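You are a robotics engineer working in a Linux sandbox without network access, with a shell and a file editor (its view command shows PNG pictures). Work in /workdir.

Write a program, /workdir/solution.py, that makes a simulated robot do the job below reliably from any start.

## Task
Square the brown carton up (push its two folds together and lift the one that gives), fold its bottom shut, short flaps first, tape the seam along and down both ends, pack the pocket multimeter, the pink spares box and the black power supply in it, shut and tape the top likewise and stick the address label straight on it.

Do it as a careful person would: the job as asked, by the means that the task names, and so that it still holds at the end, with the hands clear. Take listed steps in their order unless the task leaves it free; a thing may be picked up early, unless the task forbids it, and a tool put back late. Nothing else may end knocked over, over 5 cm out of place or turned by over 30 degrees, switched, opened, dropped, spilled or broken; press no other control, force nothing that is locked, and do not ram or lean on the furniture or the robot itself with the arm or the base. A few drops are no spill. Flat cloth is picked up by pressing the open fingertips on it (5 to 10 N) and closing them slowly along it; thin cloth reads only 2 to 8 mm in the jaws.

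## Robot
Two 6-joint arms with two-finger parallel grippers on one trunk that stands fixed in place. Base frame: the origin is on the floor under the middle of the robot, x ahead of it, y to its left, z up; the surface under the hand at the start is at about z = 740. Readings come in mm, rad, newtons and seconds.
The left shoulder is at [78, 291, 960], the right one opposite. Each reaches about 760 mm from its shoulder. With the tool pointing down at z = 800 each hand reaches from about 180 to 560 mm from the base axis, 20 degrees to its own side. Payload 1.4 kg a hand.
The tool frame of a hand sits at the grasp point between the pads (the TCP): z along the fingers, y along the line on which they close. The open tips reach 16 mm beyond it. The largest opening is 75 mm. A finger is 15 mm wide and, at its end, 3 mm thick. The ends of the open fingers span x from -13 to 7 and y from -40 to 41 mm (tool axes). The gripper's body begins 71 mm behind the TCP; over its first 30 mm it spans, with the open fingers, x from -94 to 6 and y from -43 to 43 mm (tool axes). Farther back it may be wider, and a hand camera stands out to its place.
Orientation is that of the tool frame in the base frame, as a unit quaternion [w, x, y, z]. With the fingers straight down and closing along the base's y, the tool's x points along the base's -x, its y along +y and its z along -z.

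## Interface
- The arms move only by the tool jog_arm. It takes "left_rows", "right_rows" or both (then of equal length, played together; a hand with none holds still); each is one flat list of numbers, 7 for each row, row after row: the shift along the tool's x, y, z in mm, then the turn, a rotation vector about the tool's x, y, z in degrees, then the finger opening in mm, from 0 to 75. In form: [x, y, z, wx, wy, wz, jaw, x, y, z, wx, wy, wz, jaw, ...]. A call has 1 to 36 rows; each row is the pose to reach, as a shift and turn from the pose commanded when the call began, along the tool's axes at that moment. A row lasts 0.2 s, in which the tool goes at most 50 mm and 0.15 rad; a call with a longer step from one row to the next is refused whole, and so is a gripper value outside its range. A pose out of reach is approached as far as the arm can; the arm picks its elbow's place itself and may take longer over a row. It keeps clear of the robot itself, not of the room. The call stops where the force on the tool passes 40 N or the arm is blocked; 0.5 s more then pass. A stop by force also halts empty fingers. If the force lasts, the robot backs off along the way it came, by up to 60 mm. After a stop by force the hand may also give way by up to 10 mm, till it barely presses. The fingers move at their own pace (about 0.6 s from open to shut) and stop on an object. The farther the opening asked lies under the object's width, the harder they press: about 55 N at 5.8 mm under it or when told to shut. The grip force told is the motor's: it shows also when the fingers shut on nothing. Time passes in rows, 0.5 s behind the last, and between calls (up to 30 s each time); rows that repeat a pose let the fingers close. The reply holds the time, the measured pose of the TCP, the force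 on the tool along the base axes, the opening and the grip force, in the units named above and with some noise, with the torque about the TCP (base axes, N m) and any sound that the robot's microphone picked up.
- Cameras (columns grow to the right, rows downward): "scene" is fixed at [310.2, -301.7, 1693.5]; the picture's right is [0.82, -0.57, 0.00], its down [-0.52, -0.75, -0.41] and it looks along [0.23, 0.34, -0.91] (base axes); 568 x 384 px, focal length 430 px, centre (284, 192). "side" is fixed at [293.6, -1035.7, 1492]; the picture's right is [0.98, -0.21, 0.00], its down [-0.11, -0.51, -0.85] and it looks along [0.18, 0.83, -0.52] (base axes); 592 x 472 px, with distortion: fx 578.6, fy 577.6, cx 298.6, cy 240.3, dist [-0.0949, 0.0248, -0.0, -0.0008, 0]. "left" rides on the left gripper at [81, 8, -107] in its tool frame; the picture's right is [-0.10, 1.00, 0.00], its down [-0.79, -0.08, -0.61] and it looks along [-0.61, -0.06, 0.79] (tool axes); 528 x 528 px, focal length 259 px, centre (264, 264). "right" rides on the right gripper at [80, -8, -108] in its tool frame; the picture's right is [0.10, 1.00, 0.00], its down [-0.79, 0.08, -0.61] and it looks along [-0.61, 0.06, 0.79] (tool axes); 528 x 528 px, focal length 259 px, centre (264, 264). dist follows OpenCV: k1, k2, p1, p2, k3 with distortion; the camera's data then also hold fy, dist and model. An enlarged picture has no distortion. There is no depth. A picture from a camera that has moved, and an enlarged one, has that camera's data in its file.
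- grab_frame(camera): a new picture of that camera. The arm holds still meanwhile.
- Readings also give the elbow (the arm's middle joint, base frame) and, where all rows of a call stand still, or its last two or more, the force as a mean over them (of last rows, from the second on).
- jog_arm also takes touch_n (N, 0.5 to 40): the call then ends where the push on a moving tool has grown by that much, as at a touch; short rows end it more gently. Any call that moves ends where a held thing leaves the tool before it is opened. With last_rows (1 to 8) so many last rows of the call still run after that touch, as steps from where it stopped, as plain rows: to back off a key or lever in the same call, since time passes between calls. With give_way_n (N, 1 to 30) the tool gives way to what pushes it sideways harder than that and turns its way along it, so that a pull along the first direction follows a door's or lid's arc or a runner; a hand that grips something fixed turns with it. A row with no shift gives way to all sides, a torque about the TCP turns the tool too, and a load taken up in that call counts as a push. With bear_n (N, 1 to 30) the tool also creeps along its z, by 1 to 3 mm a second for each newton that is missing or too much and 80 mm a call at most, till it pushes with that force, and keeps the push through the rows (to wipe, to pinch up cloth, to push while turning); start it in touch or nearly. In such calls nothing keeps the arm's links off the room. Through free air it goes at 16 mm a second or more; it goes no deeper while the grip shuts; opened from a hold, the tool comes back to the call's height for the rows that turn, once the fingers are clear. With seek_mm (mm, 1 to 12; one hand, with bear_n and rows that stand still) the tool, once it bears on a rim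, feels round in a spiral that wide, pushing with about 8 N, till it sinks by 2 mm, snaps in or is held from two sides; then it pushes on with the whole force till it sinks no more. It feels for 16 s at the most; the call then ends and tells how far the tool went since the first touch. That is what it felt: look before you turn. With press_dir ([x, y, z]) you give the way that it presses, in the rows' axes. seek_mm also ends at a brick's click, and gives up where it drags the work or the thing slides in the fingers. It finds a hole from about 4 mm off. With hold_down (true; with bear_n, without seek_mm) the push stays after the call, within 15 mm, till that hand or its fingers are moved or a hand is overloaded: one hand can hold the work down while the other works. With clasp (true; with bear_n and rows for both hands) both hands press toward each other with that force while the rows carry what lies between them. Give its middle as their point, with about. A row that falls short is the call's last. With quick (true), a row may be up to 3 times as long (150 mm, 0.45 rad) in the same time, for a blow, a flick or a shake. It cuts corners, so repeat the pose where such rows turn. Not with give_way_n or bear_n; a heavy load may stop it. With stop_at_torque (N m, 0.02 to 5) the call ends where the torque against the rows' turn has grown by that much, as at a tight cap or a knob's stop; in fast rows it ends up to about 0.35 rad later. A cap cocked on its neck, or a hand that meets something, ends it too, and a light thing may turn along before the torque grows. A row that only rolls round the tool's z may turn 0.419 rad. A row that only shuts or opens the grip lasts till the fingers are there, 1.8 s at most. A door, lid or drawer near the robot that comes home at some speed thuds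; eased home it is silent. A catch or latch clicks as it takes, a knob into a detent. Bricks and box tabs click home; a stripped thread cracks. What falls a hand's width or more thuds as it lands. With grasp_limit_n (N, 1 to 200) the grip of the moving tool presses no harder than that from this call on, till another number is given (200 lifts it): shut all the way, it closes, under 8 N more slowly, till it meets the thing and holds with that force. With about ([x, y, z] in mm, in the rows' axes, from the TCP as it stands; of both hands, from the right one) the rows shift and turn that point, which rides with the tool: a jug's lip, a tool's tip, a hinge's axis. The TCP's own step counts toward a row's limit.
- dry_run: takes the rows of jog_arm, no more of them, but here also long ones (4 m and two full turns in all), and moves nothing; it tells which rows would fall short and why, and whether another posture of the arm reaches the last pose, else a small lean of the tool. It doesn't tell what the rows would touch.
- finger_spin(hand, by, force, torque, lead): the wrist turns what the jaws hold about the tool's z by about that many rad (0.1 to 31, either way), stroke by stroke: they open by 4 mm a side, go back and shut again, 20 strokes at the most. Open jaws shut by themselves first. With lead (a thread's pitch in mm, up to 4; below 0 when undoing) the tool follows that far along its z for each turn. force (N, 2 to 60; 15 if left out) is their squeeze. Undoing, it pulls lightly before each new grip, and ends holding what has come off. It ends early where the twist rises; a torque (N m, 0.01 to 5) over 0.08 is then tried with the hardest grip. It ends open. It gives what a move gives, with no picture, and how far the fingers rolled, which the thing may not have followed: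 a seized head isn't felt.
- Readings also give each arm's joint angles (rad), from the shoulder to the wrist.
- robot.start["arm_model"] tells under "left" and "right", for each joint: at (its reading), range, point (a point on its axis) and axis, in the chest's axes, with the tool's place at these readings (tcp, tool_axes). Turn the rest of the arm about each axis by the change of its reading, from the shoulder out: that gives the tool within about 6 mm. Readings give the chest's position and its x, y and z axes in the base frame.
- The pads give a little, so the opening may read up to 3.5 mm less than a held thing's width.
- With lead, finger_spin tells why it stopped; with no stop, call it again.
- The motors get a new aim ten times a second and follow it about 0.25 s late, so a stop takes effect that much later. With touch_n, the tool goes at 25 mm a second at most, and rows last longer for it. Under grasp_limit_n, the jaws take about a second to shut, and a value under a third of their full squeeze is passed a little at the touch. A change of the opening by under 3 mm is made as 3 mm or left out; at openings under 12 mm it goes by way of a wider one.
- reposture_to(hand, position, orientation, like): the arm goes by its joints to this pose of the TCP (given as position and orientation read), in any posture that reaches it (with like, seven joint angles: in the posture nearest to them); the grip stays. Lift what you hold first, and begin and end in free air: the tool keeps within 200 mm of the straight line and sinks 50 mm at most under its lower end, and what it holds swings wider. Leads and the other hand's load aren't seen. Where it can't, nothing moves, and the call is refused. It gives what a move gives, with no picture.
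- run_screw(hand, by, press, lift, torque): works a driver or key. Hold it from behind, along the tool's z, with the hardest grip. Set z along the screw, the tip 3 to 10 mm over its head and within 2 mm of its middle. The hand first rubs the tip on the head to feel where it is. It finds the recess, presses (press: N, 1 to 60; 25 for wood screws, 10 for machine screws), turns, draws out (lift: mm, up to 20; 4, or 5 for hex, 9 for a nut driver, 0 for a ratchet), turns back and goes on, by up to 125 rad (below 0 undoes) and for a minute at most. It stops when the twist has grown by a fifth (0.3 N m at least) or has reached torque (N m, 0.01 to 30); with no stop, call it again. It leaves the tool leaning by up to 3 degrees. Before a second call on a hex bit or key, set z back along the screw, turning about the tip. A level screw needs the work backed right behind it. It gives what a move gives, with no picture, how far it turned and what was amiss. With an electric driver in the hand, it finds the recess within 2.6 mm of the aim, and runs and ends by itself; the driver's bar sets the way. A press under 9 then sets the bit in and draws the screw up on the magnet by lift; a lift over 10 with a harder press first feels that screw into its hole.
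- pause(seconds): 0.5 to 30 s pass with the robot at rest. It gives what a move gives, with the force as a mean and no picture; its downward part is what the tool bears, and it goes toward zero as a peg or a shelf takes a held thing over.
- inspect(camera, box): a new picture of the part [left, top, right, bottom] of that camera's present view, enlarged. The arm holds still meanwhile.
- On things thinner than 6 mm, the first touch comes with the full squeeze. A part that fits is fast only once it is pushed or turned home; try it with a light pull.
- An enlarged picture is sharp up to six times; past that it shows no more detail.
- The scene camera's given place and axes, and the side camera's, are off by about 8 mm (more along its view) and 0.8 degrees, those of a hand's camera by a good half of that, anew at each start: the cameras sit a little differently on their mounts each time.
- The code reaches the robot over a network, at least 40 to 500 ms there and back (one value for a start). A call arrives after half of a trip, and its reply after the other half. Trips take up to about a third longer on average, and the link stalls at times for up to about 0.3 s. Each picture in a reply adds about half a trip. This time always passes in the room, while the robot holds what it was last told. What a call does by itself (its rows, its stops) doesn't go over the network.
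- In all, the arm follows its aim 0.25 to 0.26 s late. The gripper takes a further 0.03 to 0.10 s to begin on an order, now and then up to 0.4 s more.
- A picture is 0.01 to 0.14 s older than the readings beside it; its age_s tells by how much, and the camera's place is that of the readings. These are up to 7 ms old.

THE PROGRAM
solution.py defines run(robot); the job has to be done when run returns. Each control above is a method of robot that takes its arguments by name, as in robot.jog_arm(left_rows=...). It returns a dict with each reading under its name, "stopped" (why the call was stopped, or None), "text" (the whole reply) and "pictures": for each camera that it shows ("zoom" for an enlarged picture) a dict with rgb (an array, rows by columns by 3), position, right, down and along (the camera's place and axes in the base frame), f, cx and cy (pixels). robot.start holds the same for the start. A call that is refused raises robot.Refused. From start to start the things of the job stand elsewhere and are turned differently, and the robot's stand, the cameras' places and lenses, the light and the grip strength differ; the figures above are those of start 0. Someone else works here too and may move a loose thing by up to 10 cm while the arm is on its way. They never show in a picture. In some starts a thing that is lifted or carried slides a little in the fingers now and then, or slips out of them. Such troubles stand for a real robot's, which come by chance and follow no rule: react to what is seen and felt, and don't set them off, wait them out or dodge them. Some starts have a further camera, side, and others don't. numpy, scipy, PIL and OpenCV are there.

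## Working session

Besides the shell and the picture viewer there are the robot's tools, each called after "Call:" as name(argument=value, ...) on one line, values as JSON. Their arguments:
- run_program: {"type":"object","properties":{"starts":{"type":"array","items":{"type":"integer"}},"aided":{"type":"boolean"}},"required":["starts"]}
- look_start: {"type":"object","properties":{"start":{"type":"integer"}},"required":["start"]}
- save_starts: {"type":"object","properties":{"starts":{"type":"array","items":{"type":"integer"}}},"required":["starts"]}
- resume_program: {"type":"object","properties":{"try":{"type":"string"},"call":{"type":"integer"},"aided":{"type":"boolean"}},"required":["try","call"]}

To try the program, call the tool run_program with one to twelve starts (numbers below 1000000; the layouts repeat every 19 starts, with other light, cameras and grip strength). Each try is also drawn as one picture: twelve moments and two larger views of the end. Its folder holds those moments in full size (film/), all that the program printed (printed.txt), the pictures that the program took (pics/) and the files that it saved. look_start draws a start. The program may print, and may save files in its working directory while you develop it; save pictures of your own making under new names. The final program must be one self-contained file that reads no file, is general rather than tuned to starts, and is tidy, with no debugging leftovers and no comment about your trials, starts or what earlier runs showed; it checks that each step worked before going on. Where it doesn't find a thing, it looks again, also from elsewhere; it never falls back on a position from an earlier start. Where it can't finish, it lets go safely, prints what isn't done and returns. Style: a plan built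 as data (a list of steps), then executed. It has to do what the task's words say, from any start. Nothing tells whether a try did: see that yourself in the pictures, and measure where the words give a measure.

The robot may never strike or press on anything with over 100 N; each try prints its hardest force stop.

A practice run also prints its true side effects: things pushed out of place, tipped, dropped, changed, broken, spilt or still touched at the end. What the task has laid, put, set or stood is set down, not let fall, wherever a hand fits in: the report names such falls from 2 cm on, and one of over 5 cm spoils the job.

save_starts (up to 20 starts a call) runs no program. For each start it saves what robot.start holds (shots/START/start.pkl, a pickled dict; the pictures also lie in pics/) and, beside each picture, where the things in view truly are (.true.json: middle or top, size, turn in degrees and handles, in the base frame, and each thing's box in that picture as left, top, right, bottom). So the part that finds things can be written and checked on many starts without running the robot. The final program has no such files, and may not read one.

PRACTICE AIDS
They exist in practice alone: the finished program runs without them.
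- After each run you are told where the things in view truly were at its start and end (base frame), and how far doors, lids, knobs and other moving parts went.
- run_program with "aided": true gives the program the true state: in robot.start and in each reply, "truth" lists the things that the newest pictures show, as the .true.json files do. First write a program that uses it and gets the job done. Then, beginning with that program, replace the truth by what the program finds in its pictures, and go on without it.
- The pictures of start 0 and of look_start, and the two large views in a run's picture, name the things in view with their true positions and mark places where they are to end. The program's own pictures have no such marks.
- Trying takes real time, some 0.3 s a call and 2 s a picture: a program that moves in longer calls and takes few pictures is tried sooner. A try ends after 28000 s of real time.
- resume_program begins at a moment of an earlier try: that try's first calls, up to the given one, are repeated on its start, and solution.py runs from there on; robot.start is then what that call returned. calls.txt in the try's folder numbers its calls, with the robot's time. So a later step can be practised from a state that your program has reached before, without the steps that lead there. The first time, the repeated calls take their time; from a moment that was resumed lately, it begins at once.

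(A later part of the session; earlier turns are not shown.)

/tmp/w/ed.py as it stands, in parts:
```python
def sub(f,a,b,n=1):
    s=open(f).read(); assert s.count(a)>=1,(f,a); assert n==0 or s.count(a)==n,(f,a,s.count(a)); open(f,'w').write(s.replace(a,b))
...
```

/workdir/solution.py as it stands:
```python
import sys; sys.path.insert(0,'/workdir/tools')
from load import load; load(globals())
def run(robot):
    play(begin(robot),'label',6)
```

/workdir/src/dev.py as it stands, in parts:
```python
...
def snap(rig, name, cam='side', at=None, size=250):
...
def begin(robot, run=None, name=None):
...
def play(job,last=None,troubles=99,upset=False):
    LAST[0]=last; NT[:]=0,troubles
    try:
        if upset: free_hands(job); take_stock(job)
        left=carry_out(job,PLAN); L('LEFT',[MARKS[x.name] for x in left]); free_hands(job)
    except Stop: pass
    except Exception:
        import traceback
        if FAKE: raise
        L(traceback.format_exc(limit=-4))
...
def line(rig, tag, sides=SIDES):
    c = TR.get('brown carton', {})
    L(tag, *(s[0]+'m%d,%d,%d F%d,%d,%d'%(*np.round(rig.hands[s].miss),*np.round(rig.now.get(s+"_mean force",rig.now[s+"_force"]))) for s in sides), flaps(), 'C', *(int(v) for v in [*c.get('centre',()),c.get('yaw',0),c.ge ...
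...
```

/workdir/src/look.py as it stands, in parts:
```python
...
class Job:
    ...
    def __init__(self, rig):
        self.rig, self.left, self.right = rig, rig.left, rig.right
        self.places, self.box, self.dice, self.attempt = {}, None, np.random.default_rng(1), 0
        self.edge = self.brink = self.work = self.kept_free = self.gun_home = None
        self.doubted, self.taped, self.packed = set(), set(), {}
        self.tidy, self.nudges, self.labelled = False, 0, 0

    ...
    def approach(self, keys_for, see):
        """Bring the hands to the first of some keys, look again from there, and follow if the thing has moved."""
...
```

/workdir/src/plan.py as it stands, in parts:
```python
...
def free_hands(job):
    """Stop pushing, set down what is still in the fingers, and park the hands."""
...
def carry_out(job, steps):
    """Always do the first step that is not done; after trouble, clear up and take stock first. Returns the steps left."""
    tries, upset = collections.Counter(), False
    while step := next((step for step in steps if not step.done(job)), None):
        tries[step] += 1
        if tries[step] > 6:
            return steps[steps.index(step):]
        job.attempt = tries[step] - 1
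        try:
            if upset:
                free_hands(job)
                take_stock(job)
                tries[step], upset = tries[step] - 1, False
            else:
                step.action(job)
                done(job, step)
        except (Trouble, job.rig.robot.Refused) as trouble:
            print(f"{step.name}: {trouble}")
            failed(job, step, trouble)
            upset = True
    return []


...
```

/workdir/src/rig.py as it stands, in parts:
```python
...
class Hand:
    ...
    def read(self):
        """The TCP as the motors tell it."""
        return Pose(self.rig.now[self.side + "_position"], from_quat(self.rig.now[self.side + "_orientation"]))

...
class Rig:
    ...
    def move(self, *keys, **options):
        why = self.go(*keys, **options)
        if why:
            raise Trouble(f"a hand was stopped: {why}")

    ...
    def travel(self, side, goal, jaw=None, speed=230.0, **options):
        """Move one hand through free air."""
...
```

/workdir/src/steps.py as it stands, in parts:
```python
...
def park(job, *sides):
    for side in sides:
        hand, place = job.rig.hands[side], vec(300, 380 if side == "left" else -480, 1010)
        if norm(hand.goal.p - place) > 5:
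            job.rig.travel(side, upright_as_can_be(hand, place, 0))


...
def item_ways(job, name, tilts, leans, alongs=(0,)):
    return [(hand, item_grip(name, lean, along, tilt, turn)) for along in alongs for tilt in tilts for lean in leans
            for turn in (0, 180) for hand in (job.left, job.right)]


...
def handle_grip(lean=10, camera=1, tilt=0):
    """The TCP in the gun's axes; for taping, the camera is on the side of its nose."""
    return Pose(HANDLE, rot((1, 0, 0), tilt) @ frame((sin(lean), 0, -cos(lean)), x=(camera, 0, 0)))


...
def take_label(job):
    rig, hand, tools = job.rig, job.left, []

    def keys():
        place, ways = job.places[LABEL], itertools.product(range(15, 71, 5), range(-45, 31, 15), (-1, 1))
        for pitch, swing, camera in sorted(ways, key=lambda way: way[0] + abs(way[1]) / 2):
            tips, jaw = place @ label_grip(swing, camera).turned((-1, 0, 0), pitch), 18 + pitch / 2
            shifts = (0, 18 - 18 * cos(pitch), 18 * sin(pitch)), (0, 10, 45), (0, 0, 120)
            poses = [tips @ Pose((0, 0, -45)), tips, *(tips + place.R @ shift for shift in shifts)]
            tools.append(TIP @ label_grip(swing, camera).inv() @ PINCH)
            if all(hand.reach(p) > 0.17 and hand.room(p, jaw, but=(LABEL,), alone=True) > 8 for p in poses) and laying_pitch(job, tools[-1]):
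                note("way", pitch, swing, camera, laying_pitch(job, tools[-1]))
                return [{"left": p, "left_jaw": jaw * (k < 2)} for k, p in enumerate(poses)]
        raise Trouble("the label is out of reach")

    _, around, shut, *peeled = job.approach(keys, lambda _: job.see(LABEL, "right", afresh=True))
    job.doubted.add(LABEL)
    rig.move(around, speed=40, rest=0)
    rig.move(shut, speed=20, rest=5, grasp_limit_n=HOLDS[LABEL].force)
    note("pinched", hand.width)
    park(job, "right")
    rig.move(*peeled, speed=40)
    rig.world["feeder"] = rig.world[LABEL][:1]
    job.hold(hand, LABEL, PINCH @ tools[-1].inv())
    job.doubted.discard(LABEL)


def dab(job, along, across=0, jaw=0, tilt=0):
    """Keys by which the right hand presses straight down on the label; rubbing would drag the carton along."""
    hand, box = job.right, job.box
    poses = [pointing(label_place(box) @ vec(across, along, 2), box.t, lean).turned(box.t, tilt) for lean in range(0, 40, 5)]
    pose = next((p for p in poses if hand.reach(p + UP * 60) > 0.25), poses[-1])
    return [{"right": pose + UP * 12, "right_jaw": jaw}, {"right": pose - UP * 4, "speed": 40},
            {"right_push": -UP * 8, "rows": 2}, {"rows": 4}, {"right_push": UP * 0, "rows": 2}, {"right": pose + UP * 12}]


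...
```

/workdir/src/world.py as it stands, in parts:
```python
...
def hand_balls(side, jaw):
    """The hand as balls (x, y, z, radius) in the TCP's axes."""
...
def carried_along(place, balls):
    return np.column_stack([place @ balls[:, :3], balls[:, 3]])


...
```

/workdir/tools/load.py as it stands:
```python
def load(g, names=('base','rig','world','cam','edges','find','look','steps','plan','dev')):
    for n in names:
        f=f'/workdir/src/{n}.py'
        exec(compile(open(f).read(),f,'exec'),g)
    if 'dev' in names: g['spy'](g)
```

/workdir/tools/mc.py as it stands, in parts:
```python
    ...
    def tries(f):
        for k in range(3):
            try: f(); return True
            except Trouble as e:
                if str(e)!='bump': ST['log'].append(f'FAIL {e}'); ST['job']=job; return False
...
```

```bash
cd /workdir; cat > /tmp/w/a.py <<'E'
exec(open('/workdir/tools/lab.py').read())
hb=hand_balls('right',60); body=hb[:,2]<-15
for tilt in (0,12):
  for cam,leans in ((-1,(10,30,40,50)),(1,(10,-8,25,-24))):
   for lean in leans:
    g=handle_grip(lean,cam,tilt); b=carried_along(g,hb); l=b[:,2]-b[:,3]
    print(tilt,cam,lean,'tips',l[~body].min().round(1),'body',l[body].min().round(1),hb[body][l[body].argmin()])
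E
python3 /tmp/w/a.py; cat tools/mc.py; grep -n "item_ways" src/steps.py
```

```text
0 -1 10 tips 8.7 body 45.0 [  6.  -31.5 -21.9   1.5]
0 -1 30 tips 8.5 body 40.4 [  6.  -31.5 -21.9   1.5]
0 -1 40 tips 9.2 body 37.4 [  6.  -31.5 -21.9   1.5]
0 -1 50 tips 10.3 body 14.4 [  86.   -8. -114.   19.]
0 1 10 tips 8.5 body 38.4 [-43.9 -31.5 -21.9   1.5]
0 1 -8 tips 8.8 body 45.3 [  6.  -31.5 -21.9   1.5]
0 1 25 tips 7.9 body 25.8 [-43.9 -31.5 -21.9   1.5]
0 1 -24 tips 8.4 body 42.0 [  6.  -31.5 -21.9   1.5]
12 -1 10 tips 2.5 body 36.2 [  6.  -40.1 -21.9   1.5]
12 -1 30 tips 2.3 body 31.7 [  6.  -40.1 -21.9   1.5]
12 -1 40 tips 2.9 body 28.8 [  6.  -40.1 -21.9   1.5]
12 -1 50 tips 4.0 body 12.6 [  86.   -8. -114.   19.]
12 1 10 tips 2.3 body 29.8 [-43.9  40.1 -21.9   1.5]
12 1 -8 tips 2.6 body 36.5 [  6.   40.1 -21.9   1.5]
12 1 25 tips 1.8 body 17.4 [-43.9  40.1 -21.9   1.5]
12 1 -24 tips 2.2 body 33.3 [  6.   40.1 -21.9   1.5]
# mc.py SEED0 SEED1 [layouts]: item logistics with teleports; one item is displaced at its first pick
exec(open('/workdir/tools/lab.py').read())
BR=[430,330,330,330,330,330,330,430,430,330,330,368,330,430,330,330,330,330,330]
try: BR=pickle.load(open('/workdir/tools/brinks.pkl','rb'))
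except Exception: pass
note=lambda *a:None
ST={}
def pick_up(job,hand,name,grip):
    if name==ST['who'] and not ST['did']:
        ST['did']=True; d=ST['dice']; now=job.places[name]; others=job.rig.things(name,'table','stand')
        for _ in range(50):
            p=(now+heading(d.uniform(0,360))*d.uniform(50,100))@level((0,0,0),d.uniform(-10,10))
            if p.p[0]>job.edge+25 and p.p[1]<job.brink-25 and clearance(carried_along(p,HOLDS[name].balls),others)>3: job.know(name,p); break
        ST['log'].append(f'bump{np.round(job.places[name].p[:2]).astype(int)}'); raise Trouble('bump')
    hand.held=name
def put_down(job,hand,place):
    ST['log'].append(hand.side[0]+':'+hand.held.split()[-1][:4]); job.know(hand.held,place); hand.held=None
def drag(job,name,spots,ways):
    if not drag_keys(job,name,spots,ways,(2,)): return False
    _, on, end = drag_keys(job,name,spots,ways,(13,9,5,2,-2)); (side,start),=on.items(); ST['log'].append('drag:'+name.split()[-1][:4])
    job.know(name,(job.places[name]+(end[side].p-start.p))@level((0,0,0),ST['dice'].uniform(-15,15))); return True
def one(n,seed):
    job=newjob(n); job.brink=BR[n]; ST.update(who=list(ITEMS)[seed%3],did=False,dice=np.random.default_rng(seed*19+n),log=[]); share_out_table(job)
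    def tries(f):
        for k in range(3):
            try: f(); return True
            except Trouble as e:
                if str(e)!='bump': ST['log'].append(f'FAIL {e}'); ST['job']=job; return False
    if not tries(lambda: make_room(job)): return
    job.kept_free=work_room(job); job.know_carton(Carton(job.work[ON_BOTTOM],ON_BOTTOM)); ST['log'].append('|')
    def pk_(name):
        hand_over(job,name); pick_up(job,job.right,name,None); job.right.held=None; job.rig.world.pop(name); job.packed[name]=ORIGIN
    for name in ITEMS:
        if not tries(lambda: pk_(name)): return
if __name__=='__main__' and sys.argv[1:]:
    for seed in range(int(sys.argv[1]),int(sys.argv[2])):
        for n in [int(x) for x in sys.argv[3:]] or range(19):
            t=time.time(); one(n,seed); print(n,seed,ST['who'].split()[-1][:4],' '.join(ST['log']),f'{time.time()-t:.0f}s',flush=True)
181:def item_ways(job, name, tilts, leans, alongs=(0,)):
246:    return drag(job, name, spots, item_ways(job, name, (0, 12, -12), (0, 15, -15, 30, -30), (0, 22, -22)))
250:    ways = item_ways(job, name, (0, 6, -6, 12, -12), (0, 15, -15, 30, -30, 45, -45, 58, -58), (0, 22, -22))
264:        upright, packing = item_ways(job, name, (0,), (0, 20, -20, 40, -40)), [(job.right, g) for g in packing_grips(name)]
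265:        return (fine(name, item_ways(job, name, (0, 12, -12), range(-45, 46, 15)), 0, job.places[name]) or
743:    ways = [grip for hand, grip in item_ways(job, name, (0, 12, -12), (0, 15, -15, 30, -30, 45, -45)) if hand is job.right]
```

```bash
cd /workdir; cp -r src old/src_075; cat /tmp/w/ed.py; python3 - <<'E'
exec(open('/tmp/w/ed.py').read())
sub(S,'''def item_ways(job, name, tilts, leans, alongs=(0,)):
    return''','''def item_ways(job, name, tilts, leans=(0, 15, -15, 30, -30, 42, -42, 50), alongs=(0,)):
    """Ways (hand, grip) to hold an item; if the hand leaned farther, its body would meet the table."""
    return''')
sub(S,'''item_ways(job, name, (0, 6, -6, 12, -12), (0, 15, -15, 30, -30, 45, -45, 58, -58), (0, 22, -22))''','''item_ways(job, name, (0, 6, -6, 12, -12), alongs=(0, 22, -22))''')
sub(S,'''item_ways(job, name, (0, 12, -12), range(-45, 46, 15))''','''item_ways(job, name, (0, 12, -12))''')
sub(S,'''item_ways(job, name, (0, 12, -12), (0, 15, -15, 30, -30, 45, -45))''','''item_ways(job, name, (0, 12, -12))''')
E
(python3 tools/mc.py 0 3 > /tmp/w/mc0.txt 2>&1 &) ; timeout 570 python3 tools/mc.py 3 6 > /tmp/w/mc1.txt 2>&1; wc -l /tmp/w/mc?.txt; grep -h -E "FAIL|Error" /tmp/w/mc?.txt
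```

```text
def sub(f,a,b,n=1):
    s=open(f).read(); assert s.count(a)>=1,(f,a); assert n==0 or s.count(a)==n,(f,a,s.count(a)); open(f,'w').write(s.replace(a,b))
def between(f,a,b,new):
    s=open(f).read(); assert s.count(a)==1,(f,a,s.count(a)); i=s.index(a); j=s.index(b,i); open(f,'w').write(s[:i]+new+s[j:])
L,F,W,S,R,P,D=('/workdir/src/'+x+'.py' for x in 'look find world steps rig plan dev'.split())
  24 /tmp/w/mc0.txt
  25 /tmp/w/mc1.txt
  49 total
11 0 mult r:gun drag:mult bump[183 180] l:box drag:mult | FAIL the pocket multimeter is out of reach 84s
```

```bash
cd /workdir; for s in 118 122 124 123; do echo == $s; sed -n '/MARK short2/,/MARK long2/p' runs/075_start$s/log.txt | sed -E 's/ (lB|rB|fB|kB)=[0-9-]+//g; s/ +/ /g' | grep -v "UNSURE" | cut -c1-150; done
```

```text
== 118
MARK short2 call 418 t=1157
 see box p123 e0.61 d0.1 moved [1.7 0.4] err [-1.3 0.7] -0.1 skew -3/3 [87 83 0 -1] ft=-1 lt=85 lw=87 rt=83 3s
held 3.0 lm0,-1,1 F0,0,0 rm0,0,1 F1,0,2 ft=-2 lt=94 lw=87 rt=94 C 490 -135 790 -60 90
tucked lm-1,-2,-1 F1,0,4 rm0,0,0 F0,0,1 ft=64 lt=94 lw=87 rt=94 C 490 -135 790 -60 90
 see box p125 e0.56 d0.1 moved [1.1 0.3] err [-2.7 -0.7] 0.2 skew -2/3 [89 85 0 36] ft=36 lt=88 lw=87 rt=84 1s
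MARK tuck2 call 432 t=1204
 see box p127 e0.51 d0.6 moved [5.3 0. ] err [2.4 0.7] 0.2 skew -2/3 [89 85 -1 38] ft=36 lt=88 lw=87 rt=84 1s
fold lm7,1,1 F8,4,9 rm-5,-3,-1 F-4,-2,0 kt=3 ft=50 lt=89 lw=87 rt=85 C 490 -135 790 -60 90
fold lm28,1,4 F5,6,14 rm-4,-2,-2 F-5,-1,-2 kt=4 ft=60 lt=89 lw=88 rt=86 C 490 -135 790 -60 90
TROUBLE long2 the long flaps are caught @fold_long_flaps:530>fold:482
 at lm28,1,4 F5,6,14 rm-4,-2,-2 F-5,-1,-2 kt=4 ft=60 lt=89 lw=88 rt=86 C 490 -135 790 -60 90
MARK trouble1 call 441 t=1228
 see box p130 e0.56 d0.2 moved [4.8 0.3] err [-1.4 -1.5] -0.5 skew -3/2 [91 85 1 37] kt=2 ft=36 lt=88 lw=88 rt=85 1s
 see box p132 e0.59 d0.6 moved [2.2 0.1] err [ 0.6 -0.6] -0.7 skew -3/2 [91 85 1 38] kt=2 ft=36 lt=88 lw=88 rt=85 1s
fold lm5,2,0 F4,4,8 rm-2,-1,-1 F-1,-2,0 kt=4 ft=54 lt=89 lw=88 rt=86 C 489 -135 790 -59 90
fold lm-4,4,-5 F0,5,14 rm-1,0,-1 F-3,0,-1 kt=5 ft=90 lt=90 lw=88 rt=90 C 489 -135 790 -59 90
fold lm-5,4,-5 F6,4,14 rm-3,-2,0 F-8,-3,3 kt=38 ft=90 lt=90 lw=88 rt=90 C 489 -135 790 -59 90
fold lm-3,4,-5 F1,3,14 rm-2,-1,-3 F0,-1,6 kt=89 ft=90 lt=90 lw=88 rt=90 C 489 -135 790 -59 90
 see box p134 e0.60 d0.2 moved [2.4 0.1] err [-2.1 0.5] -0.6 skew -3/2 [90 87 52 53] kt=53 ft=53 lt=89 lw=88 rt=89 1s
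MARK long2 call 468 t=1306
== 122
MARK short2 call 382 t=1097
 see box p111 e0.59 d0.1 moved [0.6 0. ] err [-0.6 -0.5] -0.7 skew -3/3 [86 83 0 0] lt=85 lw=87 rt=83 2s
held 2.9 lm0,0,0 F0,0,0 rm0,0,1 F-1,0,2 lt=93 lw=87 rt=93 C 491 -118 790 -59 90
tucked lm0,-2,-2 F1,0,4 rm0,0,1 F0,0,2 ft=64 lt=93 lw=87 rt=93 C 492 -118 790 -59 90
 see box p113 e0.46 d0.1 moved [1.1 0.1] err [ 0.2 -1.3] -0.6 skew -3/3 [89 87 0 37] ft=36 lt=88 lw=87 rt=84 1s
MARK tuck2 call 396 t=1142
 see box p115 e0.42 d0.1 moved [1.1 0.4] err [ 0.9 -0.5] -0.2 skew -2/3 [89 87 -2 38] ft=36 lt=88 lw=87 rt=84 1s
fold lm6,3,1 F4,6,10 rm-3,-2,0 F-5,0,0 kt=3 ft=49 lt=89 lw=87 rt=85 C 492 -118 790 -59 90
fold lm27,1,4 F6,6,15 rm-2,-1,0 F-6,0,0 kt=4 ft=60 lt=89 lw=88 rt=86 C 491 -118 790 -59 90
TROUBLE long2 the long flaps are caught @fold_long_flaps:530>fold:482
 at lm27,1,4 F6,6,15 rm-2,-1,0 F-6,0,0 kt=4 ft=60 lt=89 lw=88 rt=86 C 491 -118 790 -59 90
MARK trouble1 call 405 t=1166
 see box p118 e0.52 d0.2 moved [1.3 0.2] err [ 0.1 -0.8] 0.0 skew -3/2 [90 87 1 37] kt=2 ft=36 lt=88 lw=88 rt=85 1s
 see box p120 e0.51 d0.1 moved [1.6 0.2] err [ 1.1 -2. ] -0.2 skew -2/2 [91 87 1 38] kt=2 ft=36 lt=88 lw=88 rt=85 1s
fold lm1,2,-3 F5,2,6 rm0,-1,0 F-4,0,1 kt=4 ft=61 lt=89 lw=88 rt=86 C 491 -118 790 -59 90
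fold lm-4,5,-5 F-1,6,16 rm0,-1,-1 F-3,0,0 kt=4 ft=90 lt=90 lw=88 rt=90 C 491 -118 790 -59 90
fold lm-4,4,-5 F6,7,15 rm0,0,-1 F-8,-2,3 kt=40 ft=90 lt=90 lw=88 rt=90 C 491 -118 790 -59 90
fold lm-2,4,-5 F0,4,14 rm0,-1,-2 F-2,0,5 kt=88 ft=90 lt=90 lw=88 rt=90 C 491 -118 790 -59 90
 see box p122 e0.57 d0.1 moved [2.6 0.1] err [-1.2 -0. ] -0.3 skew -3/2 [90 88 53 53] kt=52 ft=53 lt=89 lw=88 rt=89 2s
MARK long2 call 432 t=1247
== 124
MARK short2 call 408 t=1042
 see box p120 e0.43 d0.1 moved [2. 0.6] err [-1.2 0.5] -1.0 skew -3/3 [87 84 0 1] lt=85 lw=87 rt=83 2s
held 3.0 lm0,1,-1 F0,0,0 rm0,2,2 F0,0,1 lt=92 lw=87 rt=83 C 485 -122 790 -60 90
tucked lm-2,0,-3 F1,0,4 rm0,2,1 F1,0,1 ft=64 lt=93 lw=87 rt=87 C 484 -120 790 -59 90
 see box p122 e0.49 d0.1 moved [0.4 0.1] err [-0.7 -0.3] -1.0 skew -3/3 [89 88 0 36] ft=36 lt=88 lw=87 rt=84 3s
MARK tuck2 call 422 t=1087
 see box p124 e0.40 d0.6 moved [2. 0.6] err [1.2 0.3] -0.5 skew -3/3 [89 88 -2 40] ft=36 lt=88 lw=87 rt=84 1s
fold lm6,2,2 F4,4,9 rm-4,-2,-1 F-5,-1,0 kt=3 ft=49 lt=89 lw=88 rt=85 C 485 -121 790 -59 90
fold lm25,2,4 F7,7,15 rm-2,-1,-1 F-2,-2,0 kt=4 ft=60 lt=89 lw=88 rt=86 C 485 -122 790 -59 90
TROUBLE long2 the long flaps are caught @fold_long_flaps:530>fold:482
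 at lm25,2,4 F7,7,15 rm-2,-1,-1 F-2,-2,0 kt=4 ft=60 lt=89 lw=88 rt=86 C 485 -122 790 -59 90
MARK trouble1 call 431 t=1106
 see box p127 e0.49 d0.2 moved [1.9 0.3] err [ 0.5 -0.8] -0.2 skew -2/2 [89 89 1 37] kt=2 ft=36 lt=88 lw=88 rt=85 1s
 see box p129 e0.40 d0.2 moved [0.9 0.1] err [ 1.4 -1. ] -0.2 skew -2/2 [91 89 1 40] kt=2 ft=36 lt=88 lw=88 rt=85 1s
fold lm4,3,-2 F6,0,5 rm-2,-1,0 F-3,1,-1 kt=3 ft=56 lt=89 lw=88 rt=86 C 484 -121 790 -59 90
fold lm-4,6,-6 F2,3,14 rm-1,-1,-1 F-4,0,-1 kt=4 ft=90 lt=90 lw=88 rt=90 C 484 -121 790 -59 90
fold lm-5,5,-6 F6,5,14 rm0,1,-1 F-6,-1,4 kt=40 ft=90 lt=90 lw=88 rt=90 C 484 -121 790 -59 90
fold lm-4,5,-6 F-2,4,12 rm0,0,-3 F0,0,6 kt=88 ft=90 lt=90 lw=88 rt=90 C 484 -121 790 -59 90
 see box p131 e0.48 d0.1 moved [3.5 0.1] err [-2.1 -0.8] -0.3 skew -3/2 [92 90 52 53] kt=52 ft=53 lt=89 lw=88 rt=89 3s
MARK long2 call 458 t=1178
== 123
MARK short2 call 393 t=1053
 see box p119 e0.51 d0.1 moved [1. 1.] err [0.2 0.4] -1.5 skew -1/1 [88 83 1 0] kt=1 lt=84 lw=89 rt=82 5s
held 2.8 lm0,-1,0 F0,0,2 rm-1,1,2 F0,0,2 kt=1 lt=91 lw=89 rt=86 C 493 -129 790 -60 90
tucked lm-1,-2,-1 F1,1,6 rm-1,2,1 F-1,0,2 kt=-8 ft=63 lt=91 lw=89 rt=87 C 492 -127 790 -59 90
 see box p121 e0.57 d0.2 moved [0.9 0.8] err [ 0.1 -0. ] -0.7 skew -2/1 [91 87 1 35] kt=-1 ft=34 lt=87 lw=89 rt=84 1s
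MARK tuck2 call 407 t=1100
 see box p123 e0.51 d0.1 moved [2.1 0.1] err [1. 1.9] -0.5 skew -3/1 [91 87 0 39] kt=-1 ft=34 lt=87 lw=89 rt=84 1s
fold lm-3,1,-6 F2,2,6 rm0,0,0 F1,-2,1 kt=5 ft=64 lt=88 lw=89 rt=88 C 493 -128 790 -59 90
fold lm-9,4,-6 F2,2,14 rm0,-1,0 F1,-1,1 kt=5 ft=90 lt=90 lw=89 rt=90 C 493 -128 790 -59 90
fold lm-6,4,-6 F7,6,13 rm0,-1,-1 F-9,-2,2 kt=40 ft=90 lt=90 lw=89 rt=90 C 493 -128 790 -59 90
fold lm-5,5,-6 F-2,3,13 rm1,-2,-2 F0,0,6 kt=86 ft=90 lt=90 lw=89 rt=90 C 493 -128 790 -59 90
 see box p125 e0.56 d0.2 moved [2.5 0.9] err [ 0.1 -0.4] -1.4 skew -3/1 [91 88 52 53] kt=50 ft=53 lt=88 lw=89 rt=88 3s
MARK long2 call 423 t=1149
```

```bash
cd /workdir; for d in runs/06[2-9]* runs/07*; do if [ -f $d/log.txt ]; then grep -h "^TROUBLE" $d/log.txt | sed -E 's/stopped in row [0-9]+ \((left|right) hand\): //; s/; the commanded pose.*got//; s/:[0-9]+//g' | cut -c9-170; elif [ -f $d/printed.txt ]; then grep -h ": " $d/printed.txt | cut -c1-120 | sed 's/^/BUILT /'; fi; done | sort | uniq -c | sort -rn | head -70; ls -d runs/06[2-9]* runs/07* | wc -l; wc -l /tmp/w/mc?.txt;  grep -h -E "FAIL|Error" /tmp/w/mc?.txt
```

```text
      9 tape the tape gun is out of reach @tape
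      6 gun the tape gun is out of reach @lay_gun_ready>shift_gun
      5 survey the pink spares box is not to be seen @
      5 stood no free way for the left hand @stand_up
      5 room there is no other place for the pink spares box @make_room
      5 pp a hand was stopped: the force on the tool changed by as much as was asked @pack>hand_over>shift_item>shift>pick_up
      5 long2 the long flaps are caught @fold_long_flaps>fold
      4 slid a hand was stopped: out of reach @slide_carton
      4 room the black power supply is not to be seen @
      3 slid the carton is not to be seen @slide_carton
      3 ps a hand was stopped: the held thing left the tool; the commanded pose is now the measured one @pack>pick_up
      3 pp the pink spares box is not in the fingers @pack>pick_up
      3 pm the pocket multimeter is out of reach @pack>hand_over
      2 tape a hand was stopped: the held thing left the tool; the commanded pose is now the measured one @tape
      2 survey the pictures do not agree @
      2 stood the carton is not to be seen @stand_up
      2 short the carton is not to be seen @
      2 room the pink spares box is not in the fingers @make_room>move_aside>shift_item>shift>pick_up
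      2 room a hand was stopped: the force on the tool changed by as much as was asked @make_room>move_aside>shift_item>shift>pick_up
      2 pm the pocket multimeter is not in the fingers @pack>pick_up
      2 label a hand was stopped: out of reach @press_label
      1 tape2 there is tape missing on the left end @tape>check_tape
      1 tape there is tape missing on the seam @tape>check_tape
      1 tape there is tape missing on the seam @check_tape
      1 tape there is tape missing on the right end @tape>check_tape
      1 tape the tape gun has been moved @tape>lay_gun_ready>shift_gun>shift>pick_up>keys
      1 square the flat carton is not to be seen @square_up>slide_flat_carton
      1 short a short flap still stands up @fold_short_flaps
      1 short a hand was stopped: the arm was blocked (hand on the other arm); the commanded pose is now the measured one @fold_short_flaps>fold
      1 room the thing is out of reach @make_room>drag_item
      1 room the pocket multimeter has been moved @make_room>clear_away>clear_away>move_aside>shift_item>shift>pick_up>keys
      1 room the black power supply is not to be seen @make_room>move_aside>shift_item>shift>put_down
      1 room the black power supply is not in the fingers @make_room>clear_away>move_aside>shift_item>shift>pick_up
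      1 room a hand was stopped: the force on the tool changed by as much as was asked @make_room>clear_away>move_aside>shift_item>shift>pick_up
      1 pp the pink spares box is not in the fingers @pack>hand_over>shift_item>shift>pick_up
      1 pp a hand was stopped: the held thing left the tool; the commanded pose is now the measured one @pack>hand_over>shift_item>shift>pick_up
      1 pp a hand was stopped: the force on the tool changed by as much as was asked @pack>pick_up
      1 pm the carton has been moved @pack
      1 pm a hand was stopped: the held thing left the tool; the commanded pose is now the measured one @pack>pick_up
      1 pm a hand was stopped: the force on the tool passed its limit at 66 N (the readings are from after the stop); the commanded pose is now the measured one @pack
      1 gun a hand was stopped: the held thing left the tool; the commanded pose is now the measured one @lay_gun_ready>shift_gun>shift>pick_up
      1 back a hand was stopped: the held thing left the tool; the commanded pose is now the measured one @return_gun>shift_gun>shift>pick_up
      1 BUILT pack the pocket multimeter: the pocket multimeter is not in the fingers
      1 BUILT pack the pocket multimeter: a hand was stopped: stopped in row 5 (right hand): the held thing left the tool; the command
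      1 BUILT make room: a hand was stopped: stopped in row 7 (right hand): the held thing left the tool; the commanded pose is now th
      1 BUILT Not done: push the multimeter aside; pack the pink spares box; pack the black power supply; fold the top's short flaps; 
65
  27 /tmp/w/mc0.txt
  25 /tmp/w/mc1.txt
  52 total
11 0 mult r:gun drag:mult bump[183 180] l:box drag:mult | FAIL the pocket multimeter is out of reach 84s
```

```bash
cd /workdir; python3 - <<'E'
exec(open('/tmp/w/ed.py').read())
sub(S,'''    _, around, shut, *peeled = job.approach(keys, lambda _: job.see(LABEL, "right", afresh=True))
''','''    _, around, shut, *peeled = job.peeling = job.approach(keys, lambda _: job.see(LABEL, "right", afresh=True))
''')
sub(S,'''def dab(job, along''','''def give_label_back(job):
    """Lay the label back on its feeder, the way it was peeled off."""
    clear, around, *peeled = job.peeling
    job.left.held = job.left.carried = None
    job.left.use(TIP)
    job.rig.travel("left", peeled[-1]["left"])
    job.rig.move(*peeled[::-1], {**around, "rows": 4}, clear, speed=40)
    park(job, "left")


def dab(job, along''')
sub(L,'self.edge = self.brink = self.work = self.kept_free = self.gun_home = None','self.edge = self.brink = self.work = self.kept_free = self.gun_home = self.peeling = None')
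sub(P,'if tries[step] > 6:','if tries[step] > 8:')
sub(P,'''        free_hands(job)
    print(''','''        free_hands(job)
        if job.left.held == LABEL:
            give_label_back(job)
    print(''')
E
cat tools/go.py; python3 tools/go.py got 3 075_start123 back; sed -n 1,30p solution.py
```

```text
# go.py LAST NTROUBLES [RUN MARK [extra code]]: write the dev solution.py (from the start, or resumed at a mark) and print the call number
import sys,re,glob
a=sys.argv[1:]; src="import sys; sys.path.insert(0,'/workdir/tools')\nfrom load import load; load(globals())\ndef run(robot):\n"
if len(a)<3: src+=f"    play(begin(robot),'{a[0]}',{a[1]})\n"
else:
    src+=f"    job=begin(robot,'{a[2]}','{a[3]}'); {a[4] if a[4:] else 'pass'}\n    play(job,'{a[0]}',{a[1]},{a[3].startswith('trouble')})\n"
    print(re.findall(f'MARK {a[3]} call \\d+',open(glob.glob(f'/workdir/runs/{a[2]}*/log.txt')[0]).read()))
open('/workdir/solution.py','w').write(src)
[]
import sys; sys.path.insert(0,'/workdir/tools')
from load import load; load(globals())
def run(robot):
    job=begin(robot,'075_start123','back'); pass
    play(job,'got',3,False)
```

```bash
cd /workdir; grep MARK runs/075_start123/log.txt | tail -6; cat > solution.py <<'E'
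import sys; sys.path.insert(0,'/workdir/tools')
from load import load; load(globals())
def run(robot):
    job=begin(robot,'075_start123','tape2')
    play(job,'got',3,False)
    free_hands(job); snap(job.rig,'before','scene')
    give_label_back(job); line(job.rig,'given'); snap(job.rig,'after','scene',job.places[LABEL].p,150); L(TR.get(LABEL))
E
```

```text
MARK tuck2 call 407 t=1100
MARK long2 call 423 t=1149
MARK tape2 call 480 t=1297
MARK got call 488 t=1327
MARK laid call 500 t=1366
MARK label call 519 t=1430
```

Call:
resume_program(try="075_start123", call=480, aided=true)

```text
start 123: the program ran to its end; ended at 1349 s after 17 calls; force stops 0; side effects: none; picture: runs/076_start123/film.png
truly, at the start (base frame, mm): pocket multimeter middle [390.0, 99.0, 754.0], turned 103.0 degrees; brown carton inside top [307.0, -241.0, 818.0], turned -84.0 degrees; pink spares box middle [222.0, -18.0, 754.0], turned 26.0 degrees; black power supply middle [363.0, -24.0, 755.0], turned 116.0 degrees; address label middle [498.0, 63.0, 815.0], turned -88.0 degrees; brown carton left bottom flap middle [263.0, -210.0, 748.0], turned to 0.0 degrees (shut 90.0, open 0.0); brown carton left wall middle [346.0, -202.0, 748.0], turned to 2.0 degrees (shut 90.0, open 0.0); brown carton front bottom flap middle [263.0, -245.0, 742.0], turned to 0.0 degrees (shut 90.0, open 0.0); brown carton left top flap middle [428.0, -194.0, 748.0], turned to 0.0 degrees (shut 90.0, open 0.0); brown carton front top flap middle [435.0, -228.0, 742.0], turned to 0.0 degrees (shut 90.0, open 0.0); brown carton back bottom flap middle [278.0, -394.0, 751.0], turned to 0.0 degrees (shut 90.0, open 0.0); brown carton back wall middle [364.0, -386.0, 751.0], turned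 to 178.0 degrees (shut 90.0, open 0.0); brown carton back top flap middle [450.0, -377.0, 751.0], turned to 0.0 degrees (shut 90.0, open 0.0); brown carton right bottom flap middle [285.0, -429.0, 744.0], turned to -0.0 degrees (shut 90.0, open 0.0); brown carton right wall middle [367.0, -421.0, 744.0], turned to 2.0 degrees (shut 90.0, open 0.0); brown carton right top flap middle [449.0, -413.0, 744.0], turned to -0.0 degrees (shut 90.0, open 0.0)
truly, at the end (base frame, mm): brown carton middle [493.0, -128.0, 790.0], turned -59.0 degrees; pocket multimeter middle [389.0, -196.0, 762.0], turned 31.0 degrees; brown carton inside top [427.0, -167.0, 748.0], turned -59.0 degrees; pink spares box middle [431.0, -119.0, 761.0], turned -148.0 degrees; black power supply middle [476.0, -203.0, 762.0], turned 31.0 degrees; address label middle [501.0, 65.0, 815.0], turned -88.0 degrees; blue tape gun middle [354.0, -614.0, 769.0], turned 33.0 degrees; brown carton right top flap middle [465.0, -232.0, 834.0], turned to 90.0 degrees (shut 90.0, open 0.0); brown carton back top flap middle [395.0, -189.0, 838.0], turned to 90.3 degrees (shut 90.0, open 0.0); brown carton back wall middle [362.0, -209.0, 790.0], turned to 91.1 degrees (shut 90.0, open 0.0); brown carton right wall middle [484.0, -265.0, 790.0], turned to 88.9 degrees (shut 90.0, open 0.0); brown carton right bottom flap middle [465.0, -232.0, 745.0], turned to 89.7 degrees (shut 90.0, open 0.0); brown carton front top flap middle [460.0, -148.0, 838.0], turned to 90.3 degrees (shut 90.0, open 0.0); brown carton back bottom flap middle [395.0, -189.0, 742.0], turned to 90.0 degrees (shut 90.0, open 0.0); brown carton left top flap middle [391.0, -105.0, 834.0], turned to 90.0 degrees (shut 90.0, open 0.0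)
truly, parts that move: brown carton left bottom flap turns from 90 (shut) to 0 (open) degrees: 0 at the start, 0 to 151.8 on the way, 89.7 at the end; brown carton left wall turns from 90 (shut) to 0 (open) degrees: 2 at the start, 2 to 135 on the way, 88.9 at the end; brown carton front bottom flap turns from 90 (shut) to 0 (open) degrees: 0 at the start, -9 to 90.4 on the way, 90 at the end; brown carton left top flap turns from 90 (shut) to 0 (open) degrees: 0 at the start, 0 to 139.7 on the way, 90 at the end; brown carton front top flap turns from 90 (shut) to 0 (open) degrees: 0 at the start, -1.7 to 90.4 on the way, 90.3 at the end; brown carton back bottom flap turns from 90 (shut) to 0 (open) degrees: 0 at the start, -2.8 to 90.4 on the way, 90 at the end; brown carton back wall turns from 90 (shut) to 0 (open) degrees: 178 at the start, 45 to 178 on the way, 91.1 at the end; brown carton back top flap turns from 90 (shut) to 0 (open) degrees: 0 at the start, -7.7 to 90.3 on the way, 90.3 at the end
```

```bash
cd /workdir
python3 tools/go.py label 8
```

```text
(no output)
```

Call:
run_program(starts=[126,127,128,129,130,131,132,133,134,135,136,137], aided=true)

```text
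start 126: the program ran to its end; ended at 1574 s after 600 calls; force stops 0; side effects: none; picture: runs/077_start126/film.png
truly, at the start (base frame, mm): pocket multimeter middle [448.0, 5.0, 754.0], turned 91.0 degrees; brown carton inside top [478.0, -192.0, 818.0], turned -90.0 degrees; pink spares box middle [451.0, 190.0, 754.0], turned -126.0 degrees; black power supply middle [654.0, -39.0, 755.0], turned -83.0 degrees; address label middle [637.0, 93.0, 815.0], turned -100.0 degrees; brown carton left bottom flap middle [437.0, -156.0, 748.0], turned to 0.0 degrees (shut 90.0, open 0.0); brown carton front bottom flap middle [434.0, -191.0, 742.0], turned to 0.0 degrees (shut 90.0, open 0.0); brown carton left wall middle [520.0, -156.0, 748.0], turned to 2.0 degrees (shut 90.0, open 0.0); brown carton back bottom flap middle [433.0, -341.0, 751.0], turned to 0.0 degrees (shut 90.0, open 0.0); brown carton right bottom flap middle [437.0, -376.0, 744.0], turned to -0.0 degrees (shut 90.0, open 0.0); brown carton back wall middle [520.0, -341.0, 751.0], turned to 178.0 degrees (shut 90.0, open 0.0); brown carton left top flap middle [602.0, -157.0, 748.0], turned to 0.0 degrees (shut 90.0, open 0.0); brown carton right wall middle [519.0, -377.0, 744.0], turned to 2.0 degrees (shut 90.0, open 0.0); brown carton front top flap middle [606.0, -192.0, 742.0], turned to 0.0 degrees (shut 90.0, open 0.0); brown carton back top flap middle [606.0, -342.0, 751.0], turned to 0.0 degrees (shut 90.0, open 0.0)
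truly, at the end (base frame, mm): brown carton middle [517.0, -119.0, 790.0], turned -54.0 degrees; pocket multimeter middle [419.0, -196.0, 762.0], turned 36.0 degrees; brown carton inside top [454.0, -164.0, 748.0], turned -54.0 degrees; pink spares box middle [460.0, -121.0, 761.0], turned 35.0 degrees; black power supply middle [512.0, -195.0, 762.0], turned -144.0 degrees; address label middle [483.0, -149.0, 840.0], turned -144.0 degrees; brown carton back top flap middle [427.0, -192.0, 838.0], turned to 90.3 degrees (shut 90.0, open 0.0); brown carton left top flap middle [415.0, -106.0, 834.0], turned to 90.0 degrees (shut 90.0, open 0.0); brown carton front top flap middle [486.0, -142.0, 838.0], turned to 90.3 degrees (shut 90.0, open 0.0); brown carton right top flap middle [498.0, -227.0, 834.0], turned to 90.0 degrees (shut 90.0, open 0.0); brown carton back wall middle [396.0, -214.0, 790.0], turned to 92.5 degrees (shut 90.0, open 0.0); brown carton left wall middle [391.0, -76.0, 790.0], turned to 87.5 degrees (shut 90.0, open 0.0); brown carton right wall middle [521.0, -257.0, 790.0], turned to 87.5 degrees (shut 90.0, open 0.0); brown carton back bottom flap middle [427.0, -192.0, 742.0], turned to 90.0 degrees (shut 90.0, open 0.0); brown carton left bottom flap middle [415.0, -106.0, 745.0], turned to 89.7 degrees (shut 90.0, open 0.0); brown carton right bottom flap middle [498.0, -227.0, 745.0], turned to 89.7 degrees (shut 90.0, open 0.0)
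truly, parts that move: brown carton left bottom flap turns from 90 (shut) to 0 (open) degrees: 0 at the start, 0 to 153.5 on the way, 89.7 at the end; brown carton front bottom flap turns from 90 (shut) to 0 (open) degrees: 0 at the start, -10.2 to 90.4 on the way, 90 at the end; brown carton left wall turns from 90 (shut) to 0 (open) degrees: 2 at the start, 2 to 135 on the way, 87.5 at the end; brown carton back bottom flap turns from 90 (shut) to 0 (open) degrees: 0 at the start, -3 to 90.4 on the way, 90 at the end; brown carton right bottom flap turns from 90 (shut) to 0 (open) degrees: -0 at the start, -0 to 140.6 on the way, 89.7 at the end; brown carton back wall turns from 90 (shut) to 0 (open) degrees: 178 at the start, 45 to 178 on the way, 92.5 at the end; brown carton left top flap turns from 90 (shut) to 0 (open) degrees: 0 at the start, 0 to 139.8 on the way, 90 at the end; brown carton right wall turns from 90 (shut) to 0 (open) degrees: 2 at the start, 2 to 135 on the way, 87.5 at the end
fold the top's long flaps: the long flaps are caught

start 127: the program ran to its end; ended at 1645 s after 539 calls; force stops 0; side effects: none; picture: runs/077_start127/film.png
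truly, at the start (base frame, mm): brown carton middle [434.0, -144.0, 742.0], turned -100.0 degrees; pocket multimeter middle [395.0, 242.0, 754.0], turned -9.0 degrees; brown carton inside top [393.0, -137.0, 818.0], turned -100.0 degrees; pink spares box middle [491.0, 78.0, 754.0], turned 16.0 degrees; black power supply middle [551.0, 206.0, 755.0], turned 130.0 degrees; address label middle [708.0, 63.0, 815.0], turned -95.0 degrees; brown carton left bottom flap middle [360.0, -95.0, 748.0], turned to 0.0 degrees (shut 90.0, open 0.0); brown carton front bottom flap middle [349.0, -129.0, 742.0], turned to 0.0 degrees (shut 90.0, open 0.0); brown carton left wall middle [441.0, -110.0, 748.0], turned to 2.0 degrees (shut 90.0, open 0.0); brown carton back bottom flap middle [322.0, -276.0, 751.0], turned to 0.0 degrees (shut 90.0, open 0.0); brown carton back wall middle [407.0, -292.0, 751.0], turned to 178.0 degrees (shut 90.0, open 0.0); brown carton left top flap middle [522.0, -125.0, 748.0], turned to 0.0 degrees (shut 90.0, open 0.0); brown carton front top flap middle [519.0, -160.0, 742.0], turned to 0.0 degrees (shut 90.0, open 0.0); brown carton back top flap middle [492.0, -307.0, 751.0], turned to 0.0 degrees (shut 90.0, open 0.0)
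truly, at the end (base frame, mm): brown carton middle [492.0, -117.0, 790.0], turned -59.0 degrees; pocket multimeter middle [390.0, -189.0, 762.0], turned -150.0 degrees; brown carton inside top [426.0, -156.0, 748.0], turned -59.0 degrees; pink spares box middle [436.0, -113.0, 761.0], turned -149.0 degrees; black power supply middle [482.0, -197.0, 762.0], turned 32.0 degrees; address label middle [456.0, -145.0, 840.0], turned -149.0 degrees; brown carton back top flap middle [396.0, -182.0, 838.0], turned to 90.2 degrees (shut 90.0, open 0.0); brown carton left top flap middle [391.0, -95.0, 834.0], turned to 90.0 degrees (shut 90.0, open 0.0); brown carton front top flap middle [459.0, -137.0, 838.0], turned to 90.3 degrees (shut 90.0, open 0.0); brown carton right top flap middle [464.0, -223.0, 834.0], turned to 90.0 degrees (shut 90.0, open 0.0); brown carton back wall middle [363.0, -201.0, 790.0], turned to 92.5 degrees (shut 90.0, open 0.0); brown carton left wall middle [370.0, -63.0, 790.0], turned to 87.5 degrees (shut 90.0, open 0.0); brown carton right wall middle [485.0, -255.0, 790.0], turned to 87.5 degrees (shut 90.0, open 0.0); brown carton back bottom flap middle [396.0, -182.0, 742.0], turned to 90.0 degrees (shut 90.0, open 0.0); brown carton left bottom flap middle [391.0, -95.0, 745.0], turned to 89.7 degrees (shut 90.0, open 0.0); brown carton front bottom flap middle [459.0, -137.0, 742.0], turned to 90.0 degrees (shut 90.0, open 0.0)
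truly, parts that move: brown carton left bottom flap turns from 90 (shut) to 0 (open) degrees: 0 at the start, 0 to 151.9 on the way, 89.7 at the end; brown carton front bottom flap turns from 90 (shut) to 0 (open) degrees: 0 at the start, -10.4 to 90.4 on the way, 90 at the end; brown carton left wall turns from 90 (shut) to 0 (open) degrees: 2 at the start, 2 to 135 on the way, 87.5 at the end; brown carton back bottom flap turns from 90 (shut) to 0 (open) degrees: 0 at the start, -1.7 to 90.4 on the way, 90 at the end; brown carton back wall turns from 90 (shut) to 0 (open) degrees: 178 at the start, 45 to 178 on the way, 92.5 at the end; brown carton left top flap turns from 90 (shut) to 0 (open) degrees: 0 at the start, 0 to 139.8 on the way, 90 at the end; brown carton front top flap turns from 90 (shut) to 0 (open) degrees: 0 at the start, -1.6 to 90.3 on the way, 90.3 at the end; brown carton back top flap turns from 90 (shut) to 0 (open) degrees: 0 at the start, 0 to 90.3 on the way, 90.2 at the end

start 128: the program ran to its end; ended at 1487 s after 549 calls; force stops 0; side effects: none; picture: runs/077_start128/film.png
truly, at the start (base frame, mm): brown carton middle [430.0, -232.0, 742.0], turned -85.0 degrees; pocket multimeter middle [423.0, 127.0, 754.0], turned -112.0 degrees; brown carton inside top [388.0, -236.0, 818.0], turned -85.0 degrees; pink spares box middle [405.0, 15.0, 754.0], turned -87.0 degrees; black power supply middle [630.0, -21.0, 755.0], turned 140.0 degrees; address label middle [544.0, 130.0, 815.0], turned -96.0 degrees; brown carton left bottom flap middle [345.0, -204.0, 748.0], turned to 0.0 degrees (shut 90.0, open 0.0); brown carton front bottom flap middle [344.0, -240.0, 742.0], turned to 0.0 degrees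 (shut 90.0, open 0.0); brown carton left wall middle [427.0, -197.0, 748.0], turned to 2.0 degrees (shut 90.0, open 0.0); brown carton left top flap middle [509.0, -190.0, 748.0], turned to 0.0 degrees (shut 90.0, open 0.0); label feeder middle [570.0, 127.0, 777.0], turned -96.0 degrees; brown carton front top flap middle [516.0, -225.0, 742.0], turned to 0.0 degrees (shut 90.0, open 0.0); brown carton back bottom flap middle [357.0, -389.0, 751.0], turned to 0.0 degrees (shut 90.0, open 0.0); brown carton back wall middle [443.0, -382.0, 751.0], turned to 178.0 degrees (shut 90.0, open 0.0); brown carton right bottom flap middle [364.0, -424.0, 744.0], turned to -0.0 degrees (shut 90.0, open 0.0); brown carton right wall middle [446.0, -417.0, 744.0], turned to 2.0 degrees (shut 90.0, open 0.0)
truly, at the end (base frame, mm): brown carton middle [487.0, -132.0, 790.0], turned -63.0 degrees; pocket multimeter middle [357.0, -139.0, 762.0], turned 23.0 degrees; brown carton inside top [419.0, -167.0, 748.0], turned -63.0 degrees; pink spares box middle [430.0, -119.0, 761.0], turned 27.0 degrees; black power supply middle [469.0, -208.0, 762.0], turned 29.0 degrees; address label middle [447.0, -156.0, 840.0], turned -152.0 degrees; brown carton back top flap middle [386.0, -187.0, 838.0], turned to 90.2 degrees (shut 90.0, open 0.0); brown carton front top flap middle [453.0, -149.0, 838.0], turned to 90.3 degrees (shut 90.0, open 0.0); brown carton right top flap middle [452.0, -234.0, 834.0], turned to 90.0 degrees (shut 90.0, open 0.0); brown carton left top flap middle [387.0, -102.0, 834.0], turned to 90.0 degrees (shut 90.0, open 0.0); brown carton back wall middle [352.0, -204.0, 790.0], turned to 91.2 degrees (shut 90.0, open 0.0); brown carton right wall middle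 [470.0, -268.0, 790.0], turned to 88.8 degrees (shut 90.0, open 0.0); brown carton left wall middle [369.0, -68.0, 790.0], turned to 88.8 degrees (shut 90.0, open 0.0); brown carton back bottom flap middle [386.0, -187.0, 742.0], turned to 90.0 degrees (shut 90.0, open 0.0); brown carton right bottom flap middle [452.0, -234.0, 745.0], turned to 89.7 degrees (shut 90.0, open 0.0); brown carton front bottom flap middle [453.0, -149.0, 742.0], turned to 90.0 degrees (shut 90.0, open 0.0)
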